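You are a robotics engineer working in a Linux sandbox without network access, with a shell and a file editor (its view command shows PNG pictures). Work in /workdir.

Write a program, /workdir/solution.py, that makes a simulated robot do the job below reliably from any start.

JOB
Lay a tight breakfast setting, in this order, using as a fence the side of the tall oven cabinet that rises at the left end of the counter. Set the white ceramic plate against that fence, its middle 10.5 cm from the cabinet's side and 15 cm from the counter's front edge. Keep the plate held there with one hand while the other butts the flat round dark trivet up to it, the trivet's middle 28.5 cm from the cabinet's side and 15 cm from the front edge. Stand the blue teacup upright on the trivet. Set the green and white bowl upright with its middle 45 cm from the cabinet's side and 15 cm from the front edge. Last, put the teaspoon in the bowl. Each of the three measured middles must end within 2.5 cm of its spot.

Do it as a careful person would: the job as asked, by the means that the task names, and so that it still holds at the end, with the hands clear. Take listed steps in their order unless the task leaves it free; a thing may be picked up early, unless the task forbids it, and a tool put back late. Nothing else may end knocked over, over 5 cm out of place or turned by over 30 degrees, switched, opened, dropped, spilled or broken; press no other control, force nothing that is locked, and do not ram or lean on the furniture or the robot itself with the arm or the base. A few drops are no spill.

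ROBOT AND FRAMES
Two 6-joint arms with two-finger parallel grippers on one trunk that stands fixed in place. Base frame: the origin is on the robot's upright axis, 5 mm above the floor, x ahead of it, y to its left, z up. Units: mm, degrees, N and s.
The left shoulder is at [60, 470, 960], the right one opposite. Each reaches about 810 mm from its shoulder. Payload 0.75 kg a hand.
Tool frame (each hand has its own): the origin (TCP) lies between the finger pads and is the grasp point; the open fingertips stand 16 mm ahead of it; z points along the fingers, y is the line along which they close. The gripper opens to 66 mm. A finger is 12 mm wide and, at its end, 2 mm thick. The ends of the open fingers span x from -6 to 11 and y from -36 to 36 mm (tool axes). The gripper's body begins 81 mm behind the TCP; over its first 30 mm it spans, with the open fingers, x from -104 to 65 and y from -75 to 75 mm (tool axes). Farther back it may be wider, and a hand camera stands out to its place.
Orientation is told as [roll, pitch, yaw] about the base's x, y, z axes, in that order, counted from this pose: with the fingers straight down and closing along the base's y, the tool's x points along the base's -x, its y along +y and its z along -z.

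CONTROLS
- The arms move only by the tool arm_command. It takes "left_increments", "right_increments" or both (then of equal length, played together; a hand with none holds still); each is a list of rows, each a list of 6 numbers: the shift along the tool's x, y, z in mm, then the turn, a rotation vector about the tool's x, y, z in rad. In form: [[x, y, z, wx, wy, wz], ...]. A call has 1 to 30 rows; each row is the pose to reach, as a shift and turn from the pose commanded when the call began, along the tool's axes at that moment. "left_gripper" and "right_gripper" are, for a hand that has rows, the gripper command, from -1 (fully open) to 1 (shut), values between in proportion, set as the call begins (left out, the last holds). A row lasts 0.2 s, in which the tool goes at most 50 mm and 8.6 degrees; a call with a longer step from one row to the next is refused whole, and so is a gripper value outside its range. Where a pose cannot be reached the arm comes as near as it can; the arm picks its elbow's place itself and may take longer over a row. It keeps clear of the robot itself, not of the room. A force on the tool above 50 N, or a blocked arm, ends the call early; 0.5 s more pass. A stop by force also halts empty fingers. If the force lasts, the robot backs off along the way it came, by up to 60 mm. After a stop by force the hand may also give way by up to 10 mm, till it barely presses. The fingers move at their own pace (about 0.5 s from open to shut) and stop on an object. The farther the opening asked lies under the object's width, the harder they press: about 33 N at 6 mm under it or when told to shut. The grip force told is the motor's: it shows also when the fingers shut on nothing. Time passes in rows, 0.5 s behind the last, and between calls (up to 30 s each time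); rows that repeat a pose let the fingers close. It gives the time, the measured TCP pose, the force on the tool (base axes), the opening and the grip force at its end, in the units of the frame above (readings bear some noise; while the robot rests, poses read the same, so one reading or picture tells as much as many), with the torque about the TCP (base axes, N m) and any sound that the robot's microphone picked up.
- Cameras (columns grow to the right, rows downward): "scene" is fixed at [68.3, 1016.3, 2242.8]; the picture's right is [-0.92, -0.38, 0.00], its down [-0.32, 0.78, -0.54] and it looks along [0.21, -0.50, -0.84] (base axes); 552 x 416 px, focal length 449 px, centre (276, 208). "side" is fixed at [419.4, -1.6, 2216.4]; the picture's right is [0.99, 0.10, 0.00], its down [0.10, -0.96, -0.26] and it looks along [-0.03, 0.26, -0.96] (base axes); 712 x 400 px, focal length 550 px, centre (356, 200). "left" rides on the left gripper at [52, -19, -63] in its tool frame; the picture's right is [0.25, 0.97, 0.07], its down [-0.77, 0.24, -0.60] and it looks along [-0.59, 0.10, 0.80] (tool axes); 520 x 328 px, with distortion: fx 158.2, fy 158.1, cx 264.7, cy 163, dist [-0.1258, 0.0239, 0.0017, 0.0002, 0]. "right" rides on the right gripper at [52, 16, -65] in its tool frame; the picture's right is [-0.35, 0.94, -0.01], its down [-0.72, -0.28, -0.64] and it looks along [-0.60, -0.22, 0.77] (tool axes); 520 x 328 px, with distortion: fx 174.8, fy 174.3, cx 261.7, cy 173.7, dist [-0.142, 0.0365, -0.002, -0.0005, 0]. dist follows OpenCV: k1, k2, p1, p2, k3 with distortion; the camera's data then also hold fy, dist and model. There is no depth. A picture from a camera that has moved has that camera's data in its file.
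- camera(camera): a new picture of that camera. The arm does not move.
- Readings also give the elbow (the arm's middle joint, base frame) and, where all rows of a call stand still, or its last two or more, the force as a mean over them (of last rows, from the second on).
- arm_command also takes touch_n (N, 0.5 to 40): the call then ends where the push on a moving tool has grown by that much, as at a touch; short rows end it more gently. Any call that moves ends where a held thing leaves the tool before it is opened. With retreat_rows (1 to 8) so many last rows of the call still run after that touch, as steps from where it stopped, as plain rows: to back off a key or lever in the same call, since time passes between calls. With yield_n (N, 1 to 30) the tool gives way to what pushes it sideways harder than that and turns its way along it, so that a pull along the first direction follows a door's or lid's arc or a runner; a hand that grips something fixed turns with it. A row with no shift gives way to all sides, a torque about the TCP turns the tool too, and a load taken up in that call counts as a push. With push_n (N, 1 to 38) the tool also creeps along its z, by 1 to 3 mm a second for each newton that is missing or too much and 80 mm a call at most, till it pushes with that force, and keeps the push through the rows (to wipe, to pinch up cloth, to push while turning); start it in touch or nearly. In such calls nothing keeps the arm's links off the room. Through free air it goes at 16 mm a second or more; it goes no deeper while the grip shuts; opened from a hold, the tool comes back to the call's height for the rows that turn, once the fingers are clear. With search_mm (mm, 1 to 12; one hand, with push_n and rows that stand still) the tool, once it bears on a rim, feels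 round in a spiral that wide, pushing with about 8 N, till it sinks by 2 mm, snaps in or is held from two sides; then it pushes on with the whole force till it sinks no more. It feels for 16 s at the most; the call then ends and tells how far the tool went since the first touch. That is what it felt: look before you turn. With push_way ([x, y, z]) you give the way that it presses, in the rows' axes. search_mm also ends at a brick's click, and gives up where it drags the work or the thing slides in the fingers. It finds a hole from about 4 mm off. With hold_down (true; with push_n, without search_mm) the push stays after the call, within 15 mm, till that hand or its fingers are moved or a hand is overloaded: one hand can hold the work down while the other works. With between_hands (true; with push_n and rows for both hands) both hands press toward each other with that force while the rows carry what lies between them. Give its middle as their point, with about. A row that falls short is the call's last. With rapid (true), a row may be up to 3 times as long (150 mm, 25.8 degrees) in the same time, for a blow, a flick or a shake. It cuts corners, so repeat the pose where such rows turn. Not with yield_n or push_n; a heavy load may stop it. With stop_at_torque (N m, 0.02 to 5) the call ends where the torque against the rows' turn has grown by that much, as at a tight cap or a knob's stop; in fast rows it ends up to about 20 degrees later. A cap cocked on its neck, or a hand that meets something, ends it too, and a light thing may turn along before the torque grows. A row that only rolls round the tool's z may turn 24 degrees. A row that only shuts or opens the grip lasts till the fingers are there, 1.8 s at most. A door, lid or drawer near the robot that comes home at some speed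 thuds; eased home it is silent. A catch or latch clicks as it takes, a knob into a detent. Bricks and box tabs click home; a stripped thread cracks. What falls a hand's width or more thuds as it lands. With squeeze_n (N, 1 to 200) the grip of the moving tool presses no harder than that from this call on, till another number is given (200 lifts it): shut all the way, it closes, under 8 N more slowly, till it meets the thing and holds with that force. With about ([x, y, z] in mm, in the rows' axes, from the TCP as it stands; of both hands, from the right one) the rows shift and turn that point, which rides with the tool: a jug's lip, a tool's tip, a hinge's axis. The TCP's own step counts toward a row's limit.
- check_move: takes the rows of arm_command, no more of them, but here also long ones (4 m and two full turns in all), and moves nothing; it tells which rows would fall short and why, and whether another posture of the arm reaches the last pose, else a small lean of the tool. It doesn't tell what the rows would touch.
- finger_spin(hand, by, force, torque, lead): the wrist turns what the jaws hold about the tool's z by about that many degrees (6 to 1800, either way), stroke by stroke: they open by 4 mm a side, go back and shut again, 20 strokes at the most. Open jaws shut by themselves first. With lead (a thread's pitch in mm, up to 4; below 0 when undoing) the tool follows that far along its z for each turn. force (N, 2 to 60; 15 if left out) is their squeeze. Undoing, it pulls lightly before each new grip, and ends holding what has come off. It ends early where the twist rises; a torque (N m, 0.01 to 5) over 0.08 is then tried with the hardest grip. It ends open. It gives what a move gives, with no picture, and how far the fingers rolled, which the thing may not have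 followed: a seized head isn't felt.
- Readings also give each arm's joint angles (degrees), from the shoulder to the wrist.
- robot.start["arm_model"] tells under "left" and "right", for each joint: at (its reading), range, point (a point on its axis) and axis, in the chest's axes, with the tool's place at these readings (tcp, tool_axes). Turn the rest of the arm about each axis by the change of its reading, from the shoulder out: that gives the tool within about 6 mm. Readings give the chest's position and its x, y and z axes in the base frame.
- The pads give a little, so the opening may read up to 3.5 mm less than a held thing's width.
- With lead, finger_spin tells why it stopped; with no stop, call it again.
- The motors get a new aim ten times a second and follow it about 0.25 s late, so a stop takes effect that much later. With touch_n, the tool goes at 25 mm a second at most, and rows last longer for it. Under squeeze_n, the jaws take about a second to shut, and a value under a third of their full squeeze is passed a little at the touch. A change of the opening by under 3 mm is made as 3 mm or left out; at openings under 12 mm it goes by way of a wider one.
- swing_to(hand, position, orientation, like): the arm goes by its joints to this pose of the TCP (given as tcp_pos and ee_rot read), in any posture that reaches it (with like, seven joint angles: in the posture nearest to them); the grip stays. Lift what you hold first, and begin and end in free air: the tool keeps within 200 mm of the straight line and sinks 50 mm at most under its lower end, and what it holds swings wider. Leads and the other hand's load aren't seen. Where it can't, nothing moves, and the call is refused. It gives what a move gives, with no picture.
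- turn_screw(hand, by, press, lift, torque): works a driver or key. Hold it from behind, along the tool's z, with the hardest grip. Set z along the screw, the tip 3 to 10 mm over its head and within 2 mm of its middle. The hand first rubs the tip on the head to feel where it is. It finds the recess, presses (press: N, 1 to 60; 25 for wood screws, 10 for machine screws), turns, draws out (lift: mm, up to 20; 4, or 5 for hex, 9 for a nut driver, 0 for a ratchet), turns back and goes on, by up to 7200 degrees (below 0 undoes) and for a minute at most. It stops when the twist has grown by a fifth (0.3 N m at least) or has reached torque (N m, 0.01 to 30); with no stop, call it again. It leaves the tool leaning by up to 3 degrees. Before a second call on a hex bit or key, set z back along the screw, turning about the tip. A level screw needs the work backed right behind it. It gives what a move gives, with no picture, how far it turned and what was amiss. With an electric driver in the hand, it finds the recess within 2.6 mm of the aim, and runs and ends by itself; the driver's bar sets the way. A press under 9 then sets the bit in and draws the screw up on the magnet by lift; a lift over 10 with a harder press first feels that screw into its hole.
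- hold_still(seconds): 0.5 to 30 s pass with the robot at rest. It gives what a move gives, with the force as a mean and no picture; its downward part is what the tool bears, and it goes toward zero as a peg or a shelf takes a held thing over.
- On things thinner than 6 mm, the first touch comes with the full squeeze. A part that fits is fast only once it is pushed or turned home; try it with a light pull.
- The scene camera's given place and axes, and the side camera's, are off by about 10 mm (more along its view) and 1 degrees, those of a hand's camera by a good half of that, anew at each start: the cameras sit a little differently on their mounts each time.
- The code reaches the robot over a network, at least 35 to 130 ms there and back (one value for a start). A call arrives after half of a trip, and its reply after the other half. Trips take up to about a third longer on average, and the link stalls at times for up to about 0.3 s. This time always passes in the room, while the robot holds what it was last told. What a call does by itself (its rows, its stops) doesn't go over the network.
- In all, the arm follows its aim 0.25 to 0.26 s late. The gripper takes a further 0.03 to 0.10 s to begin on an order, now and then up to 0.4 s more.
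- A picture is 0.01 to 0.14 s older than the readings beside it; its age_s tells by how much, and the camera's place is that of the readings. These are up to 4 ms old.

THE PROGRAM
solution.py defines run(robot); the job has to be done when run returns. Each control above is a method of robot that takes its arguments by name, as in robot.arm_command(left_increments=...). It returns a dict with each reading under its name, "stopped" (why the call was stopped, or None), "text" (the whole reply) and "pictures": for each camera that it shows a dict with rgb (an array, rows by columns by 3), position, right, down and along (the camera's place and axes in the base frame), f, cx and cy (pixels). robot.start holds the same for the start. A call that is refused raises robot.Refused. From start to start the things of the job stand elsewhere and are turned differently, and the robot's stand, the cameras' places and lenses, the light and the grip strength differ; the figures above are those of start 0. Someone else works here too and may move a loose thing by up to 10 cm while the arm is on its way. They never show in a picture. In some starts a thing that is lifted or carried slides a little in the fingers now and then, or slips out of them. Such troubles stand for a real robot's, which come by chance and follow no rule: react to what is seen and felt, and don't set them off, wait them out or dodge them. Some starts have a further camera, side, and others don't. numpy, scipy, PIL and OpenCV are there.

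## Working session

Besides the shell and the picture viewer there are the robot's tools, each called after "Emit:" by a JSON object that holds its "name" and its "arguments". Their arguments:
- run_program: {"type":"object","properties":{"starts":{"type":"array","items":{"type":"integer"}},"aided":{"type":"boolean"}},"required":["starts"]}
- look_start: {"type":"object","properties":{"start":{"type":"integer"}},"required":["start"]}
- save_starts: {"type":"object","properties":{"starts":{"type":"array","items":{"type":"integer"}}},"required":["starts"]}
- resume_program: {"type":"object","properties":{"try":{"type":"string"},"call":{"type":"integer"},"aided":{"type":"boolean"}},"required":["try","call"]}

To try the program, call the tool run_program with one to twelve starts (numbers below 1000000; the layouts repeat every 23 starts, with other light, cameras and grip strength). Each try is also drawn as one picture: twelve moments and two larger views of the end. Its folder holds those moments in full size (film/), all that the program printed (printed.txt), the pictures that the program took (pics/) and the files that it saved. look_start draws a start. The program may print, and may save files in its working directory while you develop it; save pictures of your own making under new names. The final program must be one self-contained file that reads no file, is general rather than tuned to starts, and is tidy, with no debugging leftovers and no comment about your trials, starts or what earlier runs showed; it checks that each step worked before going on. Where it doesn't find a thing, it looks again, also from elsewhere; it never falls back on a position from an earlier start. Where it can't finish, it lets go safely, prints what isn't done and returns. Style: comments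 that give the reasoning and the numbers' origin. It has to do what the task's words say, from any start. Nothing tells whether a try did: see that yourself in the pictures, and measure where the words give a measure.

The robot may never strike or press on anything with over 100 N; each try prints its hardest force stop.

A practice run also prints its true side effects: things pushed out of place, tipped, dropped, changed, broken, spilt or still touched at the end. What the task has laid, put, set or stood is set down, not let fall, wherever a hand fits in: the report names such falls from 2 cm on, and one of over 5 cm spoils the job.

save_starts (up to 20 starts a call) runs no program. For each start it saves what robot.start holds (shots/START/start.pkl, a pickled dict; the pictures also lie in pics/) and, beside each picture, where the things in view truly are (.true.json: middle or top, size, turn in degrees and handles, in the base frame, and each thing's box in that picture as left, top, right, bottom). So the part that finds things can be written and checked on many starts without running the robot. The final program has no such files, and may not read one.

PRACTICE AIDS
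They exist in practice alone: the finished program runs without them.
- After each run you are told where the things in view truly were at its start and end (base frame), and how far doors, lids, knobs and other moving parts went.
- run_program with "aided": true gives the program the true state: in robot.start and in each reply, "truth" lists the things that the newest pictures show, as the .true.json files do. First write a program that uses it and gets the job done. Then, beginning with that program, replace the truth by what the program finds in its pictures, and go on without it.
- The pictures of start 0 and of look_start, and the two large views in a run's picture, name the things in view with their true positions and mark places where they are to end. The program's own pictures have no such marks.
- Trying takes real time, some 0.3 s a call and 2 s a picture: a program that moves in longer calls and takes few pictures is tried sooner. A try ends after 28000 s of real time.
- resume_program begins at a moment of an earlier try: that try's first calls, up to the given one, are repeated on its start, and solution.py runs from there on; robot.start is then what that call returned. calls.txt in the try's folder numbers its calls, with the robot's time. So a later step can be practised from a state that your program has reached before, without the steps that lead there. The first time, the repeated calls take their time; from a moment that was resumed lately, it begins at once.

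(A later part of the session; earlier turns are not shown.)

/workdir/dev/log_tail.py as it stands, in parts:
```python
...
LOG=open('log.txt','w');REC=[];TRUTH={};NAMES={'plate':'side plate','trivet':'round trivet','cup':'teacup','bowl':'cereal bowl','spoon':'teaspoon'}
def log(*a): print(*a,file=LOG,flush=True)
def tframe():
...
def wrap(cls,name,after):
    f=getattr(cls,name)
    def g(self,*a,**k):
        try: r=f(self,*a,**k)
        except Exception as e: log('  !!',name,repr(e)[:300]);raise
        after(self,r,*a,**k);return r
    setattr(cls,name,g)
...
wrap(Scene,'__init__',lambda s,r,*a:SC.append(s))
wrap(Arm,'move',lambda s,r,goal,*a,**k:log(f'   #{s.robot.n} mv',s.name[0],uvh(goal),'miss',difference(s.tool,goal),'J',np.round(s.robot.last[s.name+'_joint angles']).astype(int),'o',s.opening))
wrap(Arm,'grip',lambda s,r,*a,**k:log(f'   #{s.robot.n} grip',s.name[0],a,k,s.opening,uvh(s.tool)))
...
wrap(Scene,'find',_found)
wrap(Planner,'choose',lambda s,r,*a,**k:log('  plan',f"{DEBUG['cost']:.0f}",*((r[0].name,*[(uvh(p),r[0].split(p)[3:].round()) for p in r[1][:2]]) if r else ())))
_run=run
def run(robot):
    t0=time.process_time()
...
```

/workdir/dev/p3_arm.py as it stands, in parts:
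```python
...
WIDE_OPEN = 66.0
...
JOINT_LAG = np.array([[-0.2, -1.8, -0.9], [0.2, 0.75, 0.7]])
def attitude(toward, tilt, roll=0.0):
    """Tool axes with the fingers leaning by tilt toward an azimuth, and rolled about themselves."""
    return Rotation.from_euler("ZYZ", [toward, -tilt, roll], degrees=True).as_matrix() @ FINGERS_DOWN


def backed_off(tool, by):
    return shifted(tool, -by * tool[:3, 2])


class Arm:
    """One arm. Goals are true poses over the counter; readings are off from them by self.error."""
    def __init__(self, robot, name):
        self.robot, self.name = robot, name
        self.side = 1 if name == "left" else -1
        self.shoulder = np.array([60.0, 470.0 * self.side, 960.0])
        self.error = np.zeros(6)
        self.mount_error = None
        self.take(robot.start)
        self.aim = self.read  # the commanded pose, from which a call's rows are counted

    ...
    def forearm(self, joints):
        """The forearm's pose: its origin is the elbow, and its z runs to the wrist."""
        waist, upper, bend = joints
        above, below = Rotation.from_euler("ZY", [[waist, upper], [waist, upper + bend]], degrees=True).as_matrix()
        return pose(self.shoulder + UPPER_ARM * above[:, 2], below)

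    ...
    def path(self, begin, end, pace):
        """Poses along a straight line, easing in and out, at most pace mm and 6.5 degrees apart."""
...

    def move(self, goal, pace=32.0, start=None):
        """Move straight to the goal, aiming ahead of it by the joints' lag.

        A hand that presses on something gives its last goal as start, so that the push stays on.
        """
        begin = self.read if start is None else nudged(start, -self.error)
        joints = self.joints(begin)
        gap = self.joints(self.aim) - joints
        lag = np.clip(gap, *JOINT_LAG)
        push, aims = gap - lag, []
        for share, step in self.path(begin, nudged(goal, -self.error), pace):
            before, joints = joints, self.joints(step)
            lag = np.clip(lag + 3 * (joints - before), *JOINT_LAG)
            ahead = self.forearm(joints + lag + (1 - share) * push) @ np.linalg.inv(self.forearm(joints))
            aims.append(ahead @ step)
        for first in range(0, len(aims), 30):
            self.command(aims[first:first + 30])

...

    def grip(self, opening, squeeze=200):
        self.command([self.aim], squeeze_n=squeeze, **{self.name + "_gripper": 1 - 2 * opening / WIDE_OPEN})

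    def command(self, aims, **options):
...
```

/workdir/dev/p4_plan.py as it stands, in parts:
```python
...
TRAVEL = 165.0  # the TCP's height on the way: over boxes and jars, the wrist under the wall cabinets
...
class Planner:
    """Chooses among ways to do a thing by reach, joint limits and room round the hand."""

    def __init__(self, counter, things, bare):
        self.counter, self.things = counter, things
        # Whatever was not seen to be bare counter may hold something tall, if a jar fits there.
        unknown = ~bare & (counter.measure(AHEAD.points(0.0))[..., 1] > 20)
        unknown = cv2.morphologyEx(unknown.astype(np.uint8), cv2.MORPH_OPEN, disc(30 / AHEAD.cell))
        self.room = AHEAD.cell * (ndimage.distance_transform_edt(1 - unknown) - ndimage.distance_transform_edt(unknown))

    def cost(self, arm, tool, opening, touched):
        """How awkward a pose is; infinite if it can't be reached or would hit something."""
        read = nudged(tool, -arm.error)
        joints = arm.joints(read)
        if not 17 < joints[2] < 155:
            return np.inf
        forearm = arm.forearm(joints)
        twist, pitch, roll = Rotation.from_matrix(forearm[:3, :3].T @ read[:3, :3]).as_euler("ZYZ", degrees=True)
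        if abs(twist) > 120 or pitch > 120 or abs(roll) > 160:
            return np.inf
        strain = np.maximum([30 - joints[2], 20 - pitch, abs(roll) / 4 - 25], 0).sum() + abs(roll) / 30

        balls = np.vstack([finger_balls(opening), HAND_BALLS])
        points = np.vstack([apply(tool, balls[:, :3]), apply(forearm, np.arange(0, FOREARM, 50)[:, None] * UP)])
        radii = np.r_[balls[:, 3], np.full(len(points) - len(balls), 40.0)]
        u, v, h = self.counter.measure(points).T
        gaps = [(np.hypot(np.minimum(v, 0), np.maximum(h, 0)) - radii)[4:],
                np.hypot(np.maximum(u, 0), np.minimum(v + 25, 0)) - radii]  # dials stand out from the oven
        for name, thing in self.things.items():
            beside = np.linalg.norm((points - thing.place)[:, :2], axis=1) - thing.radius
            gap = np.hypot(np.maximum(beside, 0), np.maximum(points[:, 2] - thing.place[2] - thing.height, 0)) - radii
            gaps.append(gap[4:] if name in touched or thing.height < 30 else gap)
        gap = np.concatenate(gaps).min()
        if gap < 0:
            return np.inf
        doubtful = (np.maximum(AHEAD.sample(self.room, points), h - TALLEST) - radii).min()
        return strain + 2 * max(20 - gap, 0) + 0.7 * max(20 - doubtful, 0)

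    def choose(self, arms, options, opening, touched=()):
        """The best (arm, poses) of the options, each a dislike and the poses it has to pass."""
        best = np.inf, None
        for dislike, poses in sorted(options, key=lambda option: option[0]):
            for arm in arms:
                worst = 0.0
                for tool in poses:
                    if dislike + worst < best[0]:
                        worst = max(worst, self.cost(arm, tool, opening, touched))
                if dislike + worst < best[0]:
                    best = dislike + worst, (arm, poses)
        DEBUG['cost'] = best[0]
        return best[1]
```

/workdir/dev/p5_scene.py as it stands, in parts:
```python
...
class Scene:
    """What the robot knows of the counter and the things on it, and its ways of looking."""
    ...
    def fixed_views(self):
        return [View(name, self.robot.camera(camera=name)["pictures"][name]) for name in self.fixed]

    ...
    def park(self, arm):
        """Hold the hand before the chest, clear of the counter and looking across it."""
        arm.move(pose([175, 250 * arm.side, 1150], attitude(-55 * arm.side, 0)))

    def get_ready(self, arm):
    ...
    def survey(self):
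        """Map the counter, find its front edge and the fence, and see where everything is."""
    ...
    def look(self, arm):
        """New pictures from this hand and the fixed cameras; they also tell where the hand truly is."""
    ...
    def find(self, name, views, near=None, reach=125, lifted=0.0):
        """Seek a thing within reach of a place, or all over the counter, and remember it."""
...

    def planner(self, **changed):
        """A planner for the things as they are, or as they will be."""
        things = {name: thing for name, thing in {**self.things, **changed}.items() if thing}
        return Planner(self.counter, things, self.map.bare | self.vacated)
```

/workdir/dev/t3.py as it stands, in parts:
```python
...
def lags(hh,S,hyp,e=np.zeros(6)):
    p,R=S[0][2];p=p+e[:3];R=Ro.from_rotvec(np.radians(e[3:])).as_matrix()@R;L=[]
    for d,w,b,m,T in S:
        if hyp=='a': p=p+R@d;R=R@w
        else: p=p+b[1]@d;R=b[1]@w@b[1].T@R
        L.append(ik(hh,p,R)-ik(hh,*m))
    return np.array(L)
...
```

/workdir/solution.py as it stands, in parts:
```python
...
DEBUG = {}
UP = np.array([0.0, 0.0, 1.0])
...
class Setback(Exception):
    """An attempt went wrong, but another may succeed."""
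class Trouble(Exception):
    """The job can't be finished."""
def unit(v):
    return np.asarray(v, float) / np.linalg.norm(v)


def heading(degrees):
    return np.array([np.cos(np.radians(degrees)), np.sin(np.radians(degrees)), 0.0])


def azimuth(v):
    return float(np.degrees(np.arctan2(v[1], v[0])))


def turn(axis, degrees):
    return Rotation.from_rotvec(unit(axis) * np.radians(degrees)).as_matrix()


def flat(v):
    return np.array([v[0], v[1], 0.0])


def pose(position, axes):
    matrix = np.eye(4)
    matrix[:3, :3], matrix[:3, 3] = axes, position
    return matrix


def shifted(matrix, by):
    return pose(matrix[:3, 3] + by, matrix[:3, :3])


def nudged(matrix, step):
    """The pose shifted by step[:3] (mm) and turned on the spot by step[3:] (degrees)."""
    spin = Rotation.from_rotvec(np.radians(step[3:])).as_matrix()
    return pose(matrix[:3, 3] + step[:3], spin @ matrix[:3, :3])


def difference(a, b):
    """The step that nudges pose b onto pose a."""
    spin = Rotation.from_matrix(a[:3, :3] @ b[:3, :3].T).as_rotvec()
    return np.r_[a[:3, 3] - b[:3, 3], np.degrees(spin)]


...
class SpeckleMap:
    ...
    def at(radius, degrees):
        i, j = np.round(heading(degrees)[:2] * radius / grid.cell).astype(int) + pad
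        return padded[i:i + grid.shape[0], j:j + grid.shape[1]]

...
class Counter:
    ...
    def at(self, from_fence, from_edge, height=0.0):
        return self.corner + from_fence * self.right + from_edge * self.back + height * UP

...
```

Emit:
{"name": "run_program", "arguments": {"starts": [1,7], "aided": true}}

```text
start 1: the program crashed; ended at 140 s after 83 calls; force stops 0; side effects: none; picture: runs/009_start1/film.png
truly, at the start (base frame, mm): side plate middle [514.0, 114.0, 931.0], turned -89.0 degrees; back counter top [615.0, 76.0, 921.0], turned -89.0 degrees; round trivet middle [468.0, -75.0, 925.0], turned -89.0 degrees; teacup middle [688.0, -75.0, 952.0], turned 98.0 degrees; cereal bowl middle [461.0, -330.0, 952.0], turned 94.0 degrees; teaspoon middle [609.0, -229.0, 927.0], turned 83.0 degrees; microwave stop button middle [362.0, 629.0, 1247.0], slid to -0.0 (shut 0.0, open 2.0); microwave start button middle [363.0, 569.0, 1247.0], slid to -0.0 (shut 0.0, open 2.0); microwave timer dial middle [354.0, 599.0, 1322.0], turned to 0.0 degrees (shut 0.0, open 300.0); oven temperature dial middle [349.0, 536.0, 949.0], turned to 0.0 degrees (shut 0.0, open 280.0); microwave door middle [371.0, 896.0, 1314.0], turned to 0.0 degrees (shut 0.0, open 95.0)
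truly, at the end (base frame, mm): side plate middle [497.0, 318.0, 931.0], turned -90.0 degrees; back counter top [615.0, 76.0, 921.0], turned -89.0 degrees; round trivet middle [468.0, -74.0, 925.0], turned -89.0 degrees; teacup middle [688.0, -75.0, 952.0], turned 98.0 degrees; cereal bowl middle [461.0, -330.0, 952.0], turned 94.0 degrees; teaspoon middle [609.0, -229.0, 927.0], turned 83.0 degrees; oven temperature dial middle [349.0, 536.0, 949.0], turned to 0.0 degrees (shut 0.0, open 280.0); first back drawer middle [548.0, 162.0, 774.0], slid to 26.8 (shut 0.0, open 380.0); microwave start button middle [363.0, 569.0, 1247.0], slid to -0.0 (shut 0.0, open 2.0); microwave stop button middle [362.0, 629.0, 1247.0], slid to -0.0 (shut 0.0, open 2.0); microwave timer dial middle [354.0, 599.0, 1322.0], turned to 0.0 degrees (shut 0.0, open 300.0); canister middle [813.0, -166.0, 1024.0], turned -95.0 degrees; second back drawer middle [521.0, -296.0, 774.0], slid to 62.9 (shut 0.0, open 380.0)
truly, parts that move: microwave stop button slides from 0 (shut) to 2 (open) mm: -0 at the start, -0 to -0 on the way, -0 at the end; microwave start button slides from 0 (shut) to 2 (open) mm: -0 at the start, -0 to -0 on the way, -0 at the end; microwave timer dial turns from 0 (shut) to 300 (open) degrees: 0 at the start, 0 to 0 on the way, 0 at the end; oven temperature dial turns from 0 (shut) to 280 (open) degrees: 0 at the start, 0 to 0 on the way, 0 at the end; microwave door turns from 0 (shut) to 95 (open) degrees: 0 at the start, 0 to 0 on the way, 0 at the end; first back drawer slides from 0 (shut) to 380 (open) mm: 26.8 at the start, 26.8 to 26.8 on the way, 26.8 at the end; second back drawer slides from 0 (shut) to 380 (open) mm: 62.9 at the start, 62.9 to 62.9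 on the way, 62.9 at the end
Traceback (most recent call last):
  File "solution.py", line 987, in run
    log('cpu',time.process_time()-t0,*[n+' '+tr(n) for n in NAMES],sep='\n')
    ~~~^^^^^^^^^^^^^^^^^^^^^^^^^^^^^^^^^^^^^^^^^^^^^^^^^^^^^^^^^^^^^^^^^^^^^
TypeError: log() got an unexpected keyword argument 'sep'

start 7: the program crashed; ended at 129 s after 80 calls; force stops 0; side effects: plate is still touched; picture: runs/009_start7/film.png
truly, at the start (base frame, mm): side plate middle [487.0, 180.0, 929.0], turned -90.0 degrees; back counter top [587.0, 140.0, 920.0], turned -90.0 degrees; round trivet middle [450.0, -32.0, 924.0], turned 90.0 degrees; teacup middle [657.0, 112.0, 950.0], turned -113.0 degrees; cereal bowl middle [460.0, -291.0, 954.0], turned -16.0 degrees; teaspoon middle [647.0, -167.0, 927.0], turned -150.0 degrees; tissue box middle [514.0, -450.0, 978.0], turned -81.0 degrees; lid middle [667.0, -260.0, 1047.0], turned -73.0 degrees
truly, at the end (base frame, mm): side plate middle [484.0, 385.0, 930.0], turned -92.0 degrees; back counter top [587.0, 140.0, 920.0], turned -90.0 degrees; round trivet middle [450.0, -31.0, 924.0], turned 89.0 degrees; teacup middle [657.0, 112.0, 950.0], turned -113.0 degrees; cereal bowl middle [460.0, -291.0, 954.0], turned -16.0 degrees; teaspoon middle [647.0, -167.0, 927.0], turned -150.0 degrees; first back drawer middle [518.0, 227.0, 773.0], slid to 30.2 (shut 0.0, open 380.0); oven temperature dial middle [329.0, 605.0, 947.0], turned to 0.0 degrees (shut 0.0, open 280.0); canister middle [748.0, -17.0, 1021.0], turned -121.0 degrees; lid middle [748.0, -17.0, 1129.0], turned -121.0 degrees
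truly, parts that move: oven temperature dial turns from 0 (shut) to 280 (open) degrees: 0 at the start, 0 to 0 on the way, 0 at the end; first back drawer slides from 0 (shut) to 380 (open) mm: 30.2 at the start, 30.2 to 30.2 on the way, 30.2 at the end; second back drawer slides from 0 (shut) to 380 (open) mm: 0 at the start, 0 to 0 on the way, 0 at the end
Traceback (most recent call last):
  File "solution.py", line 984, in run
    try: _run(Spy(robot))
         ~~~~^^^^^^^^^^^^
  File "solution.py", line 932, in run
    right.move(shifted(right.tool,30*UP));right.grip(66);right.move(backed_off(right.tool,80))
                                                         ~~~~~~~~~~^^^^^^^^^^^^^^^^^^^^^^^^^^^
  File "solution.py", line 966, in g
    try: r=f(self,*a,**k)
           ~^^^^^^^^^^^^^
  File "solution.py", line 656, in move
    self.command(aims[first:first + 30])
    ~~~~~~~~~~~~^^^^^^^^^^^^^^^^^^^^^^^^
  File "solution.py", line 676, in command
    reply = self.robot.arm_command(**{self.name + "_increments": rows}, **options)
  File "solution.py", line 961, in f
    def f(**k): s.n+=1;return s.upd(getattr(s.r,n)(**k))
                                    ~~~~~~~~~~~~~~^^^^^
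Refused: row 1 steps farther than a row can; nothing moved

During handling of the above exception, another exception occurred:

Traceback (most recent call last):
  File "solution.py", line 987, in run
    log('cpu',time.process_time()-t0,*[n+' '+tr(n) for n in NAMES],sep='\n')
    ~~~^^^^^^^^^^^^^^^^^^^^^^^^^^^^^^^^^^^^^^^^^^^^^^^^^^^^^^^^^^^^^^^^^^^^^
TypeError: log() got an unexpected keyword argument 'sep'
```

```bash
cd /workdir/dev; sed -i 's/def log(\*a): print(\*a,/def log(*a,**k): print(*a,**k,/' log_tail.py; tail -n +11 ../runs/009_start1/log.txt | cut -c1-150; grep -v "^  File\|^    " ../runs/009_start7/log.txt | tail -22 | cut -c1-150
```

```text
   #17 mv r [ 175. -250. 1150.] miss [ 0.   0.4  1.2  0.4 -0.4 -0.1] J [ 63 -19   0  92   0 107   8] o 66.0
   #20 mv l [ 448.   34. 1080.] miss [  2.6  -1.5 -10.    1.2   0.2   0.1] J [48 33  0 42 -1 81 48] o 66.0
  locate left 314 [ 0.  0. -0. -0.  0. -0.]
  locate side 223 [ 11.5 -60.1  80.1   1.2   0.7   2.1]
  locate scene 141 [ 6.1 -1.9 -2.5  0.4  0.3 -1. ]
   #23 mv l [262.  86. 180.] miss [ 1.1 -2.  -9.1  1.1  0.3  0.2] J [40 27  0 46 -1 98 40] o 66.0
  locate left 246 [-1.1  1.1 -0.2 -0.7 -0.  -1.6]
   #26 mv l [ 159. -183.  231.] miss [-1.7  1.  -2.5  0.4 -0.9  0. ] J [ 63 -19   0  93  -1 106   8] o 66.0
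   #27 mv r [635.  99. 180.] miss [ 2.7  0.3 -0.   0.4 -0.2  0.3] J [ 31  26   0  46   0 103  31] o 66.0
  locate right 138 [ 2.   4.7  1.8  2.5 -0.8  0.9]
  find trivet OK 0.85 r75.0 [494. 110.   0.]  TRUE [488. 100.] z[-2. 10.] tilt 0 yaw -89.0
  find plate OK 0.66 r99.0 [303. 161.   0.]  TRUE [300. 150.] z[ 0. 20.] tilt 0 yaw -89.0
  find bowl OK 0.75 r69.0 [751. 100.   0.]  TRUE [743.  89.] z[ 0. 63.] tilt 0 yaw 94.0
  find cup OK 0.58 r42.0 [508. 334.   0.] 100 TRUE [505. 322.] z[ 0. 62.] tilt 0 yaw 98.0
  find spoon OK 0.63 r75.0 [656. 249.   0.] -98 TRUE [645. 239.] z[ 0. 13.] tilt 0 yaw 83.0
mount [ 4.1 -6.1 -2.7] [-10.8   5.4   1.1] z -3.412092707582133
   #30 mv r [ 659. -191.  232.] miss [-2.5 -3.4  2.3  0.9 -0.9  0. ] J [ 63 -19   0  92  -1 108   9] o 66.0
   #31 mv l [303.  -5. 165.] miss [-1.8 -2.9 -6.3  1.   0.1  0. ] J [ 68   9   0  87 -45  74 -11] o 66.0
   #32 mv l [303.  -5.  85.] miss [ -0.9   3.2 -11.6   2.2   0.3   0.2] J [ 68  12   0  99 -49  64   0] o 66.0
  locate left 139 [-0.8  1.  -2.6  1.   0.7 -0.8]
  find plate OK 0.60 r99.0 [304. 161.   0.]  TRUE [300. 150.] z[ 0. 20.] tilt 0 yaw -89.0
   #37 grip l (26,) {} 25.9 [298.  -5.  71.]
   #38 mv l [304.  38.  43.] miss [ -2.1   5.1 -11.8   2.4   0.8   0.1] J [ 62  17   0 100 -52  55   3] o 25.9
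   #39 mv l [304.  38.  43.] miss [ 2.3 -1.3 -3.1 -0.2 -0.2  0.2] J [ 62  17   0  99 -53  54   4] o 25.9
   #40 mv l [304.  38.  43.] miss [ 0.2 -1.9  0.3 -0.5 -0.1 -0.2] J [ 62  16   0  99 -53  54   4] o 25.9
   #41 mv l [304.  59.  22.] miss [-2.9 -0.7  1.9  0.4 -0.1 -0.3] J [ 60  19   0  99 -54  51   4] o 25.9
   #42 grip l (0, 30) {} 3.8 [304.  61.  26.]
  locate left 0 [-0.8  1.  -2.6  1.   0.7 -0.8]
  find plate OK 0.53 r99.0 [304. 162.   0.]  TRUE [301. 151.] z[ 0. 20.] tilt 0 yaw -89.0
   #47 mv l [125.  47.  22.] miss [-1.4  4.3  4.1  0.5 -0.3 -0.3] J [ 43  -6   0 133 -64  34   4] o 4.1
  locate left 0 [-0.8  1.  -2.6  1.   0.7 -0.8]
  find plate OK 0.50 r99.0 [119. 145.   0.]  TRUE [118. 134.] z[ 0. 20.] tilt 0 yaw -89.0
   #52 mv l [100.  52.  22.] miss [-2.8  1.9  5.5  0.4 -0.3 -0.5] J [ 38  -9   0 136 -64  31   1] o 3.8
  locate left 0 [-0.8  1.  -2.6  1.   0.7 -0.8]
  find plate OK 0.54 r99.0 [ 97. 148.   0.]  TRUE [ 96. 137.] z[-1. 21.] tilt 1 yaw -90.0
   #57 mv r [523.  87. 171.] miss [ 0.6  0.6 -1.3 -0.2  0.2 -0. ] J [ 40   7   0  86  12  45 -19] o 66.0
   #58 mv r [580.  44.  91.] miss [-2.6  0.3  1.6 -0.   0.3  0. ] J [ 37  -3   0 114  23  28 -33] o 66.0
  locate right 204 [ 3.6 -6.5  4.4  2.3 -1.6 -2.6]
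  find trivet OK 0.81 r75.0 [495. 110.   0.]  TRUE [488. 100.] z[-2. 10.] tilt 0 yaw -89.0
   #63 grip r (0,) {} 0.0 [589.  43.  96.]
   #64 mv r [524.  88.  46.] miss [-1.9  1.7 -0.3  0.1  0.2  0.1] J [ 40  14   0 102  29  25 -39] o 0.0
   #65 mv r [524.  88.  46.] miss [ 2.3  1.6  0.9 -0.  -0.3  0. ] J [ 39  15   0 101  28  25 -39] o 0.0
   #66 mv r [524.  88.  46.] miss [-1.2 -0.4 -4.7 -0.2  0.3 -0. ] J [ 39  15   0 102  29  25 -39] o 0.0
   #67 mv r [524.  88.  46.] miss [ 0.   0.6  2.4  0.2 -0.   0.3] J [ 39  14   0 101  29  25 -40] o 0.0
   #68 mv r [524.  88.   9.] miss [ 3.2  2.7 18.9  1.7 -1.6 -0.4] J [ 39  16   0 104  38  20 -48] o 0.0
   #69 mv r [304. 128.   9.] miss [ 3.7  0.2  7.3  0.4 -0.6  0.2] J [54 59  0 28  3 49 -4] o 0.0
   #70 mv r [304. 131.  46.] miss [-1.7  1.3 -5.4 -0.5  0.1  0.1] J [54 64  0 15  2 58 -4] o 0.0
   #71 grip r (66,) {} 66.0 [302. 130.  43.]
   #72 mv r [348.  94.  98.] miss [-0.6 -0.7 -9.9 -0.9  0.8  0.1] J [54 38  0 53  3 46 -4] o 66.0
  locate right 156 [-1.3 -0.4  5.4  2.9 -0.4 -1. ]
  find trivet NO 0.05 r78.0 [355. 107.   0.]  TRUE [487. 100.] z[-2. 10.] tilt 0 yaw -89.0
  find plate OK 0.58 r99.0 [ 97. 147.   0.]  TRUE [ 96. 137.] z[-1. 21.] tilt 0 yaw -90.0
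   #77 grip l (26,) {} 25.9 [96. 49. 26.]
   #78 mv l [ 96. -15.  90.] miss [-0.9  2.   9.4 -0.8 -0.7  0.1] J [ 50 -27   0 136 -48  48 -11] o 25.9
   #79 grip l (66,) {} 66.0 [ 94. -15.  99.]
  locate left 108 [-1.7  2.5 -2.2  0.9  0.5 -1.1]
  find plate OK 0.60 r99.0 [ 98. 148.   0.]  TRUE [ 96. 136.] z[ 0. 20.] tilt 0 yaw -90.0
  find plate OK 0.56 r99.0 [305. 152.   0.]  TRUE [301. 150.] z[-1. 20.] tilt 0 yaw -90.0
   #57 mv l [124.  47.  22.] miss [ 0.9 -1.7  5.5 -1.1 -1.1 -0.9] J [ 30 -16   0 143 -56  23 -12] o 4.2
  locate left 0 [-0.5 -5.1  4.5  1.4 -2.4 -2.3]
  find plate OK 0.59 r99.0 [123. 149.   0.]  TRUE [121. 147.] z[-1. 20.] tilt 0 yaw -91.0
   #62 mv l [95. 48. 22.] miss [ 0.4 -4.3  5.9 -1.2 -1.2 -1.3] J [ 23 -19   0 145 -51  19 -22] o 4.2
  locate left 0 [-0.5 -5.1  4.5  1.4 -2.4 -2.3]
  find plate OK 0.61 r99.0 [ 98. 149.   0.]  TRUE [ 95. 147.] z[-1. 20.] tilt 0 yaw -92.0
   #67 mv r [545.  93. 170.] miss [ 0.4 -1.1  0.4 -0.1  0.4  0.2] J [ 44   7   0  88  14  37 -15] o 66.1
   #68 mv r [611.  53.  85.] miss [-2.1 -1.3  1.5 -0.   0.4  0.2] J [ 41  -2   0 117  33  20 -37] o 66.1
  locate right 275 [-8.7  0.1  2.1 -2.7 -6.   3.3]
  find trivet OK 0.79 r75.0 [515. 114.   0.]  TRUE [512. 113.] z[-2. 10.] tilt 0 yaw 90.0
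   #73 grip r (0,) {} 0.0 [618.  42.  86.]
   #74 mv r [546.  94.  45.] miss [ 0.9  0.8  1.9  0.3 -0.2  0.1] J [ 42  16   0 101  43  20 -45] o 0.0
   #75 mv r [546.  94.  45.] miss [ 0.4  1.2  0.3  0.2  0.2 -0. ] J [ 42  16   0 101  43  20 -44] o 0.0
   #76 mv r [546.  94.   8.] miss [ 2.6  2.4 20.5  1.8 -1.3  0. ] J [ 42  18   0 103  57  16 -59] o 0.0
   #77 mv r [307. 130.   8.] miss [ -2.5 -17.4   7.3   0.8  -0.8   0.3] J [56 67  0 15  4 47  3] o 0.0
   #78 mv r [324. 128.  46.] miss [ -6.9 -17.1  -5.3  -0.3  -0.2   0.6] J [56 55  0 34  6 41  0] o 0.0
   #79 grip r (66,) {} 66.1 [341. 122.  42.]
  !! move Refused('row 1 steps farther than a row can; nothing moved')
Traceback (most recent call last):
Refused: row 1 steps farther than a row can; nothing moved
```

View /workdir/runs/009_start1/film.png

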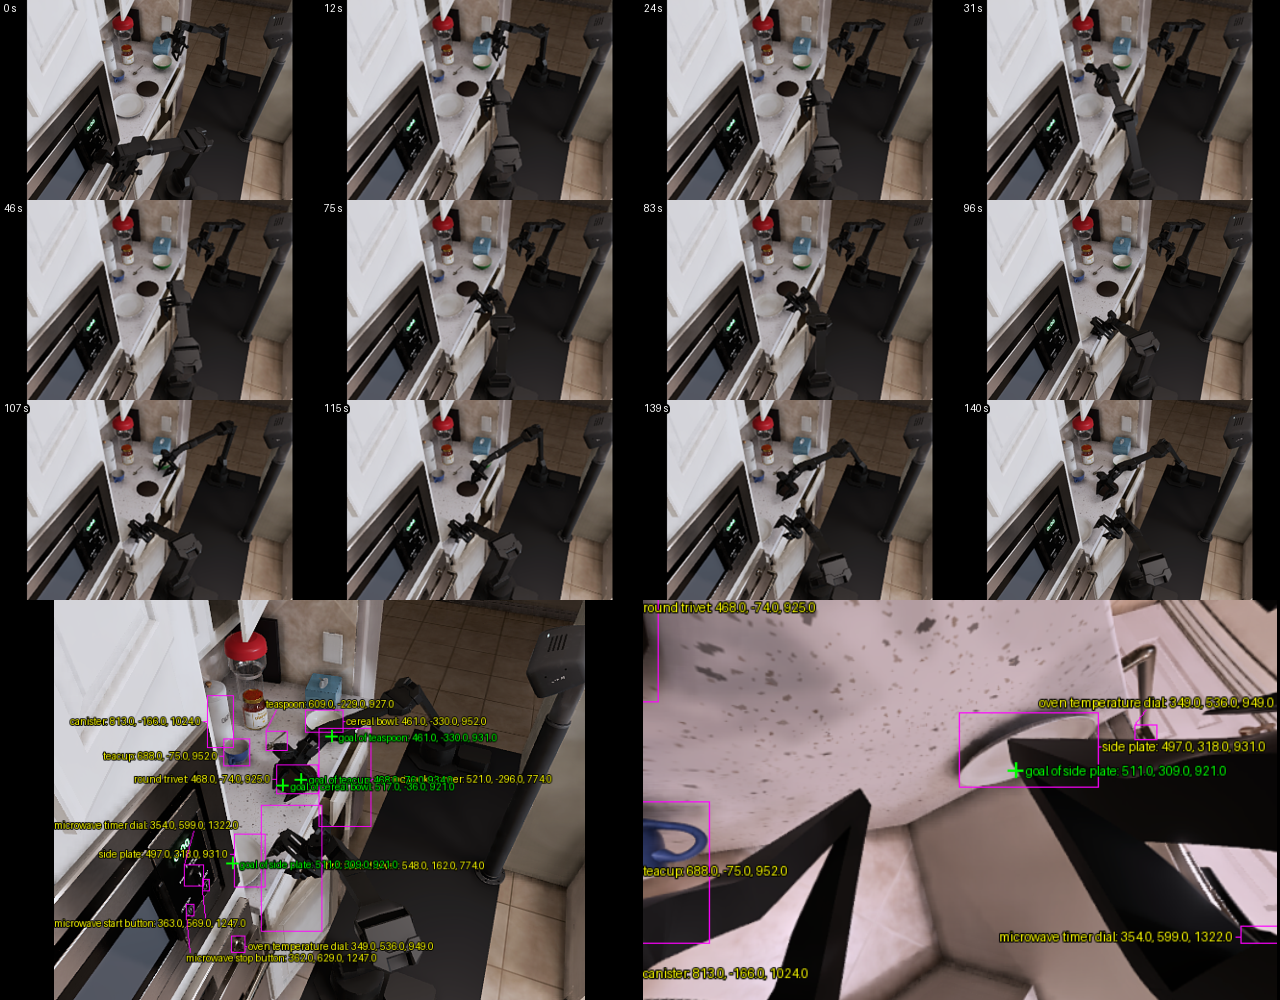

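```bash
cd /workdir/dev; python3 - <<'E'
s=open('p3_arm.py').read()
a=s.index('    def move(self');b=s.index('    def grip(self')
s=s[:a]+'''    def leading(self, read, lag):
        """The aim that the joints follow to this pose, if they lag by so much."""
        joints = self.joints(read)
        return self.forearm(joints + lag) @ np.linalg.inv(self.forearm(joints)) @ read

    def stroke(self, goal, pace, start=None):
        """Move straight to the goal, aiming ahead by the joints' lag; gives that lag at the end.

        A hand that presses on something gives its last goal as start, so that the push stays on.
        """
        begin = self.read if start is None else nudged(start, -self.error)
        joints = self.joints(begin)
        lag = np.clip(self.joints(self.aim) - joints, *self.lag)
        excess, aims = difference(self.aim, self.leading(begin, lag)), []
        for share, step in self.path(begin, nudged(goal, -self.error), pace):
            before, joints = joints, self.joints(step)
            lag = np.clip(lag + np.clip(3 * (joints - before), -0.9, 0.9), *self.lag)
            aims.append(nudged(self.leading(step, lag), (1 - share) * excess))
        for first in range(0, len(aims), 30):
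            self.command(aims[first:first + 30])
        return lag

    def move(self, goal, pace=32.0):
        """A stroke through free air, which shows how far each joint really lags."""
        expected = self.stroke(goal, pace)
        lag = self.joints(self.aim) - self.joints(self.read)
        if np.abs(lag).max() > 5:  # no friction does that: the robot has set its aim anew
            self.aim = self.leading(self.read, expected)
        else:
            self.lag += 0.8 * np.isclose(self.lag, expected) * (lag - self.lag)
            self.lag = np.array([np.minimum(self.lag[0], lag), np.maximum(self.lag[1], lag)])

    def settle(self, goal):
        for _ in range(3):
            self.move(goal)
            if np.linalg.norm(difference(goal, self.tool)[:3]) < 3:
                break

    def reaches(self, tool):
        return self.joints(nudged(tool, -self.error))[2] > 22

    def eased(self, tool):
        """The pose, leaned outward about its TCP as far as it takes to reach it."""
        axis = np.cross(flat(tool[:3, 3] - self.shoulder), UP)
        for _ in range(40):
            if not self.reaches(tool):
                tool = nudged(tool, np.r_[unit(np.cross(axis, UP)), unit(axis)])
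        return tool

'''+s[b:]
s=s.replace("        self.mount_error = None\n","        self.mount_error = None\n        self.lag = JOINT_LAG.copy()\n")
open('p3_arm.py','w').write(s)

s=open('p4_plan.py').read()
s=s.replace("        if not 17 < joints[2] < 155:","        if joints[2] > 155 or not arm.reaches(shifted(tool, self.lift * UP)):")
s=s.replace("def __init__(self, counter, things, bare):\n        self.counter, self.things = counter, things","def __init__(self, counter, things, bare):\n        self.counter, self.things, self.lift = counter, things, 35")
a=s.index('    def choose(')
s=s[:a]+'''    def choose(self, arms, starts, ends, opening, touched):
        """The best (arm, start, end), or None.

        starts lists (dislike, pose) for taking hold, and ends(pose) does the same for letting go.
        """
        rated = [(dislike + self.cost(arm, start, opening, touched), arm, start)
                 for dislike, start in starts for arm in arms]
        least, best = np.inf, None
        for cost, arm, start in sorted(rated, key=lambda option: option[0]):
            if cost >= least:
                break
            for dislike, end in ends(start):
                if cost + dislike < least:
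                    total = cost + dislike + self.cost(arm, end, opening, touched, touched[0])
                    if total < least:
                        least, best = total, (arm, start, end)
        DEBUG['cost'] = least
        return best


'''
s=s.replace("def cost(self, arm, tool, opening, touched):","def cost(self, arm, tool, opening, touched, gone=None):").replace("            gaps.append(gap[4:] if name","            if name != gone:\n                gaps.append(gap[4:] if name")
open('p4_plan.py','w').write(s)

s=open('p5_scene.py').read()
s=s.replace('''        arm.move(pose([175, 250 * arm.side, 1150], attitude(-55 * arm.side, 0)))
''','''        self.travel(arm, pose([175, 250 * arm.side, 1150], attitude(-55 * arm.side, 0)))

    def travel(self, arm, goal):
        """Go up, across and down, unless the goal is close by."""
        change = difference(goal, arm.tool)
        if np.linalg.norm(change[:2]) > 45 or np.linalg.norm(change[3:]) > 25:
            for tool in (arm.tool, goal):
                rise = self.map.z + TRAVEL - tool[2, 3]
                if rise > 10:
                    arm.move(arm.eased(shifted(tool, rise * UP)))
        if np.linalg.norm(change) > 12:
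            arm.move(goal)
''')
a=s.index('    def planner(')
s=s[:a]+'''    def planner(self):
        return Planner(self.counter, self.things, self.map.bare | self.vacated)

    def look_at(self, place, arms):
        """Look at a place from above with whichever of these hands gets there best."""
        toward = [azimuth(place - arm.shoulder) for arm in arms]
        axes = [(tilt / 5 + abs(roll) / 10, attitude(a, tilt, roll))
                for a in toward for tilt in range(0, 55, 10) for roll in (0, 35, -35)]
        options = [(dislike, pose(place + a[:, 2] * 155 / a[2, 2], a)) for dislike, a in axes]
        choice = self.planner().choose(arms, options, lambda tool: [(0, tool)], WIDE_OPEN, [None])
        if choice is None:
            return []
        for arm in arms:
            if arm is not choice[0]:
                self.park(arm)
        self.travel(*choice[:2])
        return self.look(choice[0])

    def seek(self, name, near, arms, views=None):
        """Find a thing that should be near a place; if it isn't there, look all along the counter."""
        self.things.pop(name, None)
        places = [self.counter.at(u, v) for u in (250, 450, 650, 800) for v in (130, 300)]
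        if near is not None:
            thing = views and self.find(name, views, near)
            if thing:
                return thing
            places = [near] + sorted(places, key=lambda place: np.linalg.norm(place - near))
        for place in places:
            views = self.look_at(place, arms)
            thing = views and (self.find(name, views, place) or self.find(name, views))
            if thing:
                return thing
        raise Trouble(f"the {name} is nowhere to be seen")


'''
open('p5_scene.py','w').write(s)

s=open('log_tail.py').read()
s=s.replace("wrap(Arm,'move'","wrap(Arm,'stroke'").replace("for p in r[1][:2]","for p in r[1:]")
s=s.replace("_run=run\n","_print=print\ndef print(*a,**k):\n    _print(*a,**k)\n    if 'file' not in k: log('PRINT',*a)\n_run=run\n")
open('log_tail.py','w').write(s)
E
cat > p6_job.py <<'E'
# The job's measures: from the cabinet's side and from the front edge.
SPOTS = {"plate": (105, 150), "trivet": (285, 150), "bowl": (450, 150)}
NEAR_ENOUGH = 16.0  # of the 25 mm allowed, the rest is left to errors of measurement


def apart(a, b):
    return np.linalg.norm(flat(a - b))


def on_fingertips(place, axes, press):
    """The tool pose that puts the fingertips' lower corner so far under a place on the counter."""
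    return pose(place - 16 * axes[:, 2] + (6 * abs(axes[2, 0]) - press) * UP, axes)


def carried(tool, origin, target, spin):
    """Where the tool ends if what it holds goes from origin to target, turned by the matrix spin."""
    return pose(target + spin @ (tool[:3, 3] - origin), spin @ tool[:3, :3])


class Job:
    def __init__(self, robot):
        self.left, self.right = arms = Arm(robot, "left"), Arm(robot, "right")
        self.scene = Scene(robot, arms)
        self.things = self.scene.things
        self.holder = None  # the hand that is holding the plate
        self.shortfalls = []

    def free_arms(self):
        return [arm for arm in (self.right, self.left) if arm is not self.holder and arm.mount_error is not None]

    def spot(self, name):
        return self.scene.counter.at(*SPOTS[name])

    def see(self, name, near, arm):
        return self.scene.seek(name, near, self.free_arms(), self.scene.look(arm))

    def close_in(self, name, plan):
        """Hover before a thing and look, until the plan still fits what is seen from there."""
        thing = self.things.get(name) or self.scene.seek(name, None, self.free_arms())
        hovering = None
        for looks in range(5):
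            choice = plan(thing)
            if choice is None:
                raise Trouble(f"no hand can get at the {name}")
            arm, start, _ = choice
            hover = arm.eased(backed_off(start, 90))
            if arm is hovering and np.linalg.norm(difference(hover, arm.tool)) < 30:
                return choice
            for other in self.free_arms():
                if other is not arm:
                    self.scene.park(other)
            self.scene.travel(arm, hover)
            thing, hovering = self.see(name, thing.place, arm), arm
        raise Setback(f"the {name} isn't seen in the same place twice")

    def take_hold(self, arm, tool, opening):
        arm.grip(opening)
        arm.settle(backed_off(tool, 40))
        arm.stroke(tool, 9)
        arm.grip(0, 32)

    def let_go(self, arm, opening):
        arm.grip(opening)
        arm.move(arm.eased(backed_off(arm.tool, 45)), 14)
        arm.move(arm.eased(backed_off(arm.tool, 60)))
        arm.grip(WIDE_OPEN)

    def plan_plate(self, plate):
        """Pinch the front rim, one finger under it: that leaves the plate's right side free."""
        starts = []
        for aside, tilt, roll in itertools.product((0, 15, -15, 30), (45, 40), (-90, 90)):
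            toward = azimuth(self.scene.counter.back) + aside
            rim = plate.place - plate.radius * heading(toward) + (plate.height - 2) * UP
            starts.append((abs(aside) / 3 + 45 - tilt, backed_off(pose(rim, attitude(toward, tilt, roll)), 5)))
        return self.scene.planner().choose(
            [self.left], starts, lambda tool: [(0, shifted(tool, self.spot("plate") - plate.place))], 26, ["plate"])

    def set_plate(self):
        arm, held, _ = self.close_in("plate", self.plan_plate)
        self.take_hold(arm, held, 26)
        self.holder = arm
        plate = self.things["plate"]
        counter = self.scene.counter
        for gap, pace in ((20, 14), (-4, 5)):  # stop short, measure, then press on the fence
            if not 1 < arm.opening < 15:
                raise Setback("the plate's rim is not between the fingers")
            place = counter.at(plate.radius + gap, SPOTS["plate"][1])
            start, held = held, shifted(held, place - plate.place)
            arm.stroke(held, pace, start)
            plate = self.see("plate", place, arm)
        if apart(plate.place, self.spot("plate")) > NEAR_ENOUGH:
            raise Setback("the plate is off its spot")

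    def trivet_goal(self):
        plate, trivet = self.things["plate"], self.things["trivet"]
        return plate.place + unit(self.spot("trivet") - plate.place) * (plate.radius + trivet.radius)

    def plan_trivet(self, trivet):
        """Push its edge with both open fingertips, between which it can't stray."""
        goal = self.trivet_goal()
        behind = np.sqrt(trivet.radius ** 2 - (WIDE_OPEN / 2) ** 2) + 5

        def pushing(place, gap, roll):
            for aside, tilt in itertools.product((0, 9, -9, 18, -18), range(-25, 51, 5)):
                toward = azimuth(goal - trivet.place) + aside
                tips = place - (behind + gap) * heading(toward)
                yield abs(aside) / 4 + abs(tilt) / 5, on_fingertips(tips, attitude(toward, tilt, roll), 5)

        def ends(start):
            ahead = start[:3, 1] @ np.cross(UP, goal - trivet.place) > 0
            return pushing(goal, 0, 0 if ahead else 180)

        starts = [*pushing(trivet.place, 9, 0), *pushing(trivet.place, 9, 180)]
        planner = self.scene.planner()
        planner.lift = 10
        return planner.choose(self.free_arms(), starts, ends, WIDE_OPEN, ["trivet"])

    def butt_trivet(self):
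        trivet = self.things.get("trivet") or self.scene.seek("trivet", None, self.free_arms())
        if self.holder and self.plan_trivet(trivet) is None:
            self.shortfalls.append("holding the plate while the trivet was butted up to it: "
                                   "only the hand that held the plate can reach there")
            self.let_go(self.holder, 26)
            self.holder = None
        arm, start, end = self.close_in("trivet", self.plan_trivet)
        arm.settle(backed_off(start, 35))
        arm.stroke(start, 9)
        arm.stroke(end, 12, start)
        arm.stroke(shifted(end, flat(difference(end, arm.tool))), 4, end)
        arm.move(arm.eased(shifted(arm.tool, 15 * unit(flat(start[:3, 3] - end[:3, 3])) + 15 * UP)), 10)
        arm.move(arm.eased(backed_off(arm.tool, 85)))
        trivet = self.see("trivet", self.spot("trivet"), arm)
        if apart(trivet.place, self.spot("trivet")) > NEAR_ENOUGH + 3:
            raise Setback("the trivet is off its spot")
        if self.holder:
            self.let_go(self.holder, 26)
            self.holder = None

    def plan_vessel(self, name, thing, target, lean):
        """Pinch the wall, one finger inside. The hand leans as the wall does, and may tip along it."""
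        starts = []
        for around, tip, roll in itertools.product(range(0, 360, 10), range(-55, 56, 5), (90, -90)):
            out = heading(around)
            if thing.handle is None or out @ thing.handle < 0.6:
                wall = thing.place + (thing.radius - 2) * out + (thing.height - 7) * UP
                starts.append((abs(tip) / 4, pose(wall, attitude(around + 180, lean, roll) @ turn([0, 1, 0], tip))))

        def ends(tool):
            return [(abs(yaw) / 10, carried(tool, thing.place, target, turn(UP, yaw))) for yaw in range(-90, 91, 15)]

        return self.scene.planner().choose(self.free_arms(), starts, ends, 34, [name])

    def move_vessel(self, name, target, lean):
        arm, start, end = self.close_in(name, lambda thing: self.plan_vessel(name, thing, target, lean))
        self.take_hold(arm, start, 34)
        arm.move(shifted(start, 35 * UP), 9)
        self.scene.find(name, self.scene.look(arm), self.things[name].place, 30, 35)
        above = shifted(end, (start[2, 3] + 35 - end[2, 3]) * UP)
        arm.move(above, 16)
        held = self.scene.find(name, self.scene.look(arm), target, 30, 35)
        if held:
            end = shifted(end, flat(target - held.place + difference(arm.tool, above)[:3]))
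        arm.stroke(shifted(end, -4 * UP), 6)
        self.let_go(arm, 34)
        if apart(self.see(name, target, arm).place, target) > NEAR_ENOUGH:
            raise Setback(f"the {name} is off its spot")

    def stand_cup(self):
        trivet = self.things["trivet"]
        self.move_vessel("cup", trivet.place + trivet.height * UP, 5)

    def set_bowl(self):
        self.move_vessel("bowl", self.spot("bowl"), 15)

    def plan_spoon(self, spoon):
        """Pinch the handle behind the neck; lay the head on the bowl's floor, the handle on its rim."""
        bowl, starts = self.things["bowl"], []
        for toward, tilt, side in itertools.product(range(0, 360, 20), range(0, 41, 5), (1, -1)):
            z = attitude(toward, tilt)[:, 2]
            y = side * unit(np.cross(z, spoon.handle))
            if tilt or not toward:
                starts.append((tilt / 4 + 40 * abs(y[2]),
                               on_fingertips(spoon.place + 8 * spoon.handle, np.column_stack([np.cross(y, z), y, z]), 0)))
        head = spoon.place - spoon.radius * spoon.handle + 8 * UP

        def ends(tool):
            for yaw, slope in itertools.product(range(-180, 180, 15), (30, 24)):
                out = turn(UP, yaw) @ spoon.handle
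                spin = turn(np.cross(out, UP), slope) @ turn(UP, yaw)
                rim = bowl.place + (bowl.radius - 2) * out + (bowl.height + 8) * UP
                chord = 2 * (bowl.radius - 4) * np.cos(np.radians(slope))
                yield abs(yaw) / 30 + (30 - slope) / 2, carried(tool, head, rim - chord * spin @ spoon.handle, spin)

        return self.scene.planner().choose(self.free_arms(), starts, ends, 30, ["spoon", "bowl"])

    def put_spoon(self):
        arm, start, end = self.close_in("spoon", self.plan_spoon)
        self.take_hold(arm, shifted(start, -4 * UP), 30)
        bowl = self.things["bowl"]
        arm.move(arm.eased(shifted(start, (bowl.height + 45) * UP)), 16)
        self.scene.find("spoon", self.scene.look(arm), start[:3, 3], 60, bowl.height + 45)
        arm.move(arm.eased(shifted(end, 75 * UP)), 20)
        arm.settle(shifted(end, 30 * UP))
        self.scene.find("spoon", self.scene.look(arm), bowl.place, 60, 60)
        arm.stroke(end, 6)
        self.scene.find("spoon", self.scene.look(arm), bowl.place, 60, 30)
        self.let_go(arm, 22)
        self.scene.find("spoon", self.scene.look(arm), bowl.place, 60, 30)


def run(robot):
    job = Job(robot)
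    try:
        job.scene.survey()
        for step in (job.set_plate, job.butt_trivet, job.stand_cup, job.set_bowl, job.put_spoon):
            step()
    except (Setback, Trouble) as problem:
        print("Not done:", problem)
    for arm in job.scene.arms:
        job.scene.park(arm)
    job.scene.fixed_views()
E
cat > mk.sh <<'E'
cd /workdir/dev; cat p[0-9]_*.py log_tail.py > ../solution.py; [ -n "$1" ] && echo "NOSIDE=1" >> ../solution.py; python3 -m py_compile ../solution.py
E
sh mk.sh
```

```text
(no output)
```

Emit:
{"name": "run_program", "arguments": {"starts": [1,7], "aided": true}}

```text
start 1: the program ran to its end; ended at 140 s after 76 calls; force stops 0; side effects: none; picture: runs/010_start1/film.png
truly, at the start (base frame, mm): side plate middle [514.0, 114.0, 931.0], turned -89.0 degrees; back counter top [615.0, 76.0, 921.0], turned -89.0 degrees; round trivet middle [468.0, -75.0, 925.0], turned -89.0 degrees; teacup middle [688.0, -75.0, 952.0], turned 98.0 degrees; cereal bowl middle [461.0, -330.0, 952.0], turned 94.0 degrees; teaspoon middle [609.0, -229.0, 927.0], turned 83.0 degrees; microwave stop button middle [362.0, 629.0, 1247.0], slid to -0.0 (shut 0.0, open 2.0); microwave start button middle [363.0, 569.0, 1247.0], slid to -0.0 (shut 0.0, open 2.0); microwave timer dial middle [354.0, 599.0, 1322.0], turned to 0.0 degrees (shut 0.0, open 300.0); oven temperature dial middle [349.0, 536.0, 949.0], turned to 0.0 degrees (shut 0.0, open 280.0); microwave door middle [371.0, 896.0, 1314.0], turned to 0.0 degrees (shut 0.0, open 95.0)
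truly, at the end (base frame, mm): side plate middle [503.0, 318.0, 931.0], turned -90.0 degrees; back counter top [615.0, 76.0, 921.0], turned -89.0 degrees; round trivet middle [507.0, 142.0, 925.0], turned -101.0 degrees; teacup middle [688.0, -75.0, 952.0], turned 98.0 degrees; cereal bowl middle [461.0, -330.0, 952.0], turned 94.0 degrees; teaspoon middle [609.0, -229.0, 927.0], turned 83.0 degrees; microwave start button middle [363.0, 569.0, 1247.0], slid to -0.0 (shut 0.0, open 2.0); oven temperature dial middle [349.0, 536.0, 949.0], turned to 0.0 degrees (shut 0.0, open 280.0); microwave timer dial middle [354.0, 599.0, 1322.0], turned to 0.0 degrees (shut 0.0, open 300.0); microwave stop button middle [362.0, 629.0, 1247.0], slid to -0.0 (shut 0.0, open 2.0)
truly, parts that move: microwave stop button slides from 0 (shut) to 2 (open) mm: -0 at the start, -0 to -0 on the way, -0 at the end; microwave start button slides from 0 (shut) to 2 (open) mm: -0 at the start, -0 to -0 on the way, -0 at the end; microwave timer dial turns from 0 (shut) to 300 (open) degrees: 0 at the start, 0 to 0 on the way, 0 at the end; oven temperature dial turns from 0 (shut) to 280 (open) degrees: 0 at the start, 0 to 0 on the way, 0 at the end; microwave door turns from 0 (shut) to 95 (open) degrees: 0 at the start, 0 to 0 on the way, 0 at the end; first back drawer slides from 0 (shut) to 380 (open) mm: 26.8 at the start, 26.8 to 26.8 on the way, 26.8 at the end; second back drawer slides from 0 (shut) to 380 (open) mm: 62.9 at the start, 62.9 to 62.9 on the way, 62.9 at the end
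Not done: no hand can get at the cup

start 7: the program ran to its end; ended at 113 s after 68 calls; force stops 0; side effects: none; picture: runs/010_start7/film.png
truly, at the start (base frame, mm): side plate middle [487.0, 180.0, 929.0], turned -90.0 degrees; back counter top [587.0, 140.0, 920.0], turned -90.0 degrees; round trivet middle [450.0, -32.0, 924.0], turned 90.0 degrees; teacup middle [657.0, 112.0, 950.0], turned -113.0 degrees; cereal bowl middle [460.0, -291.0, 954.0], turned -16.0 degrees; teaspoon middle [647.0, -167.0, 927.0], turned -150.0 degrees; tissue box middle [514.0, -450.0, 978.0], turned -81.0 degrees; lid middle [667.0, -260.0, 1047.0], turned -73.0 degrees
truly, at the end (base frame, mm): side plate middle [485.0, 385.0, 929.0], turned -92.0 degrees; back counter top [587.0, 140.0, 920.0], turned -90.0 degrees; round trivet middle [450.0, -32.0, 924.0], turned 90.0 degrees; teacup middle [657.0, 112.0, 950.0], turned -113.0 degrees; cereal bowl middle [460.0, -291.0, 954.0], turned -16.0 degrees; teaspoon middle [647.0, -167.0, 927.0], turned -150.0 degrees; tissue box middle [514.0, -450.0, 978.0], turned -81.0 degrees; oven temperature dial middle [329.0, 605.0, 947.0], turned to 0.0 degrees (shut 0.0, open 280.0)
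truly, parts that move: oven temperature dial turns from 0 (shut) to 280 (open) degrees: 0 at the start, 0 to 0 on the way, 0 at the end; first back drawer slides from 0 (shut) to 380 (open) mm: 30.2 at the start, 30.2 to 30.2 on the way, 30.2 at the end; second back drawer slides from 0 (shut) to 380 (open) mm: 0 at the start, 0 to 0 on the way, 0 at the end
Not done: no hand can get at the trivet
```

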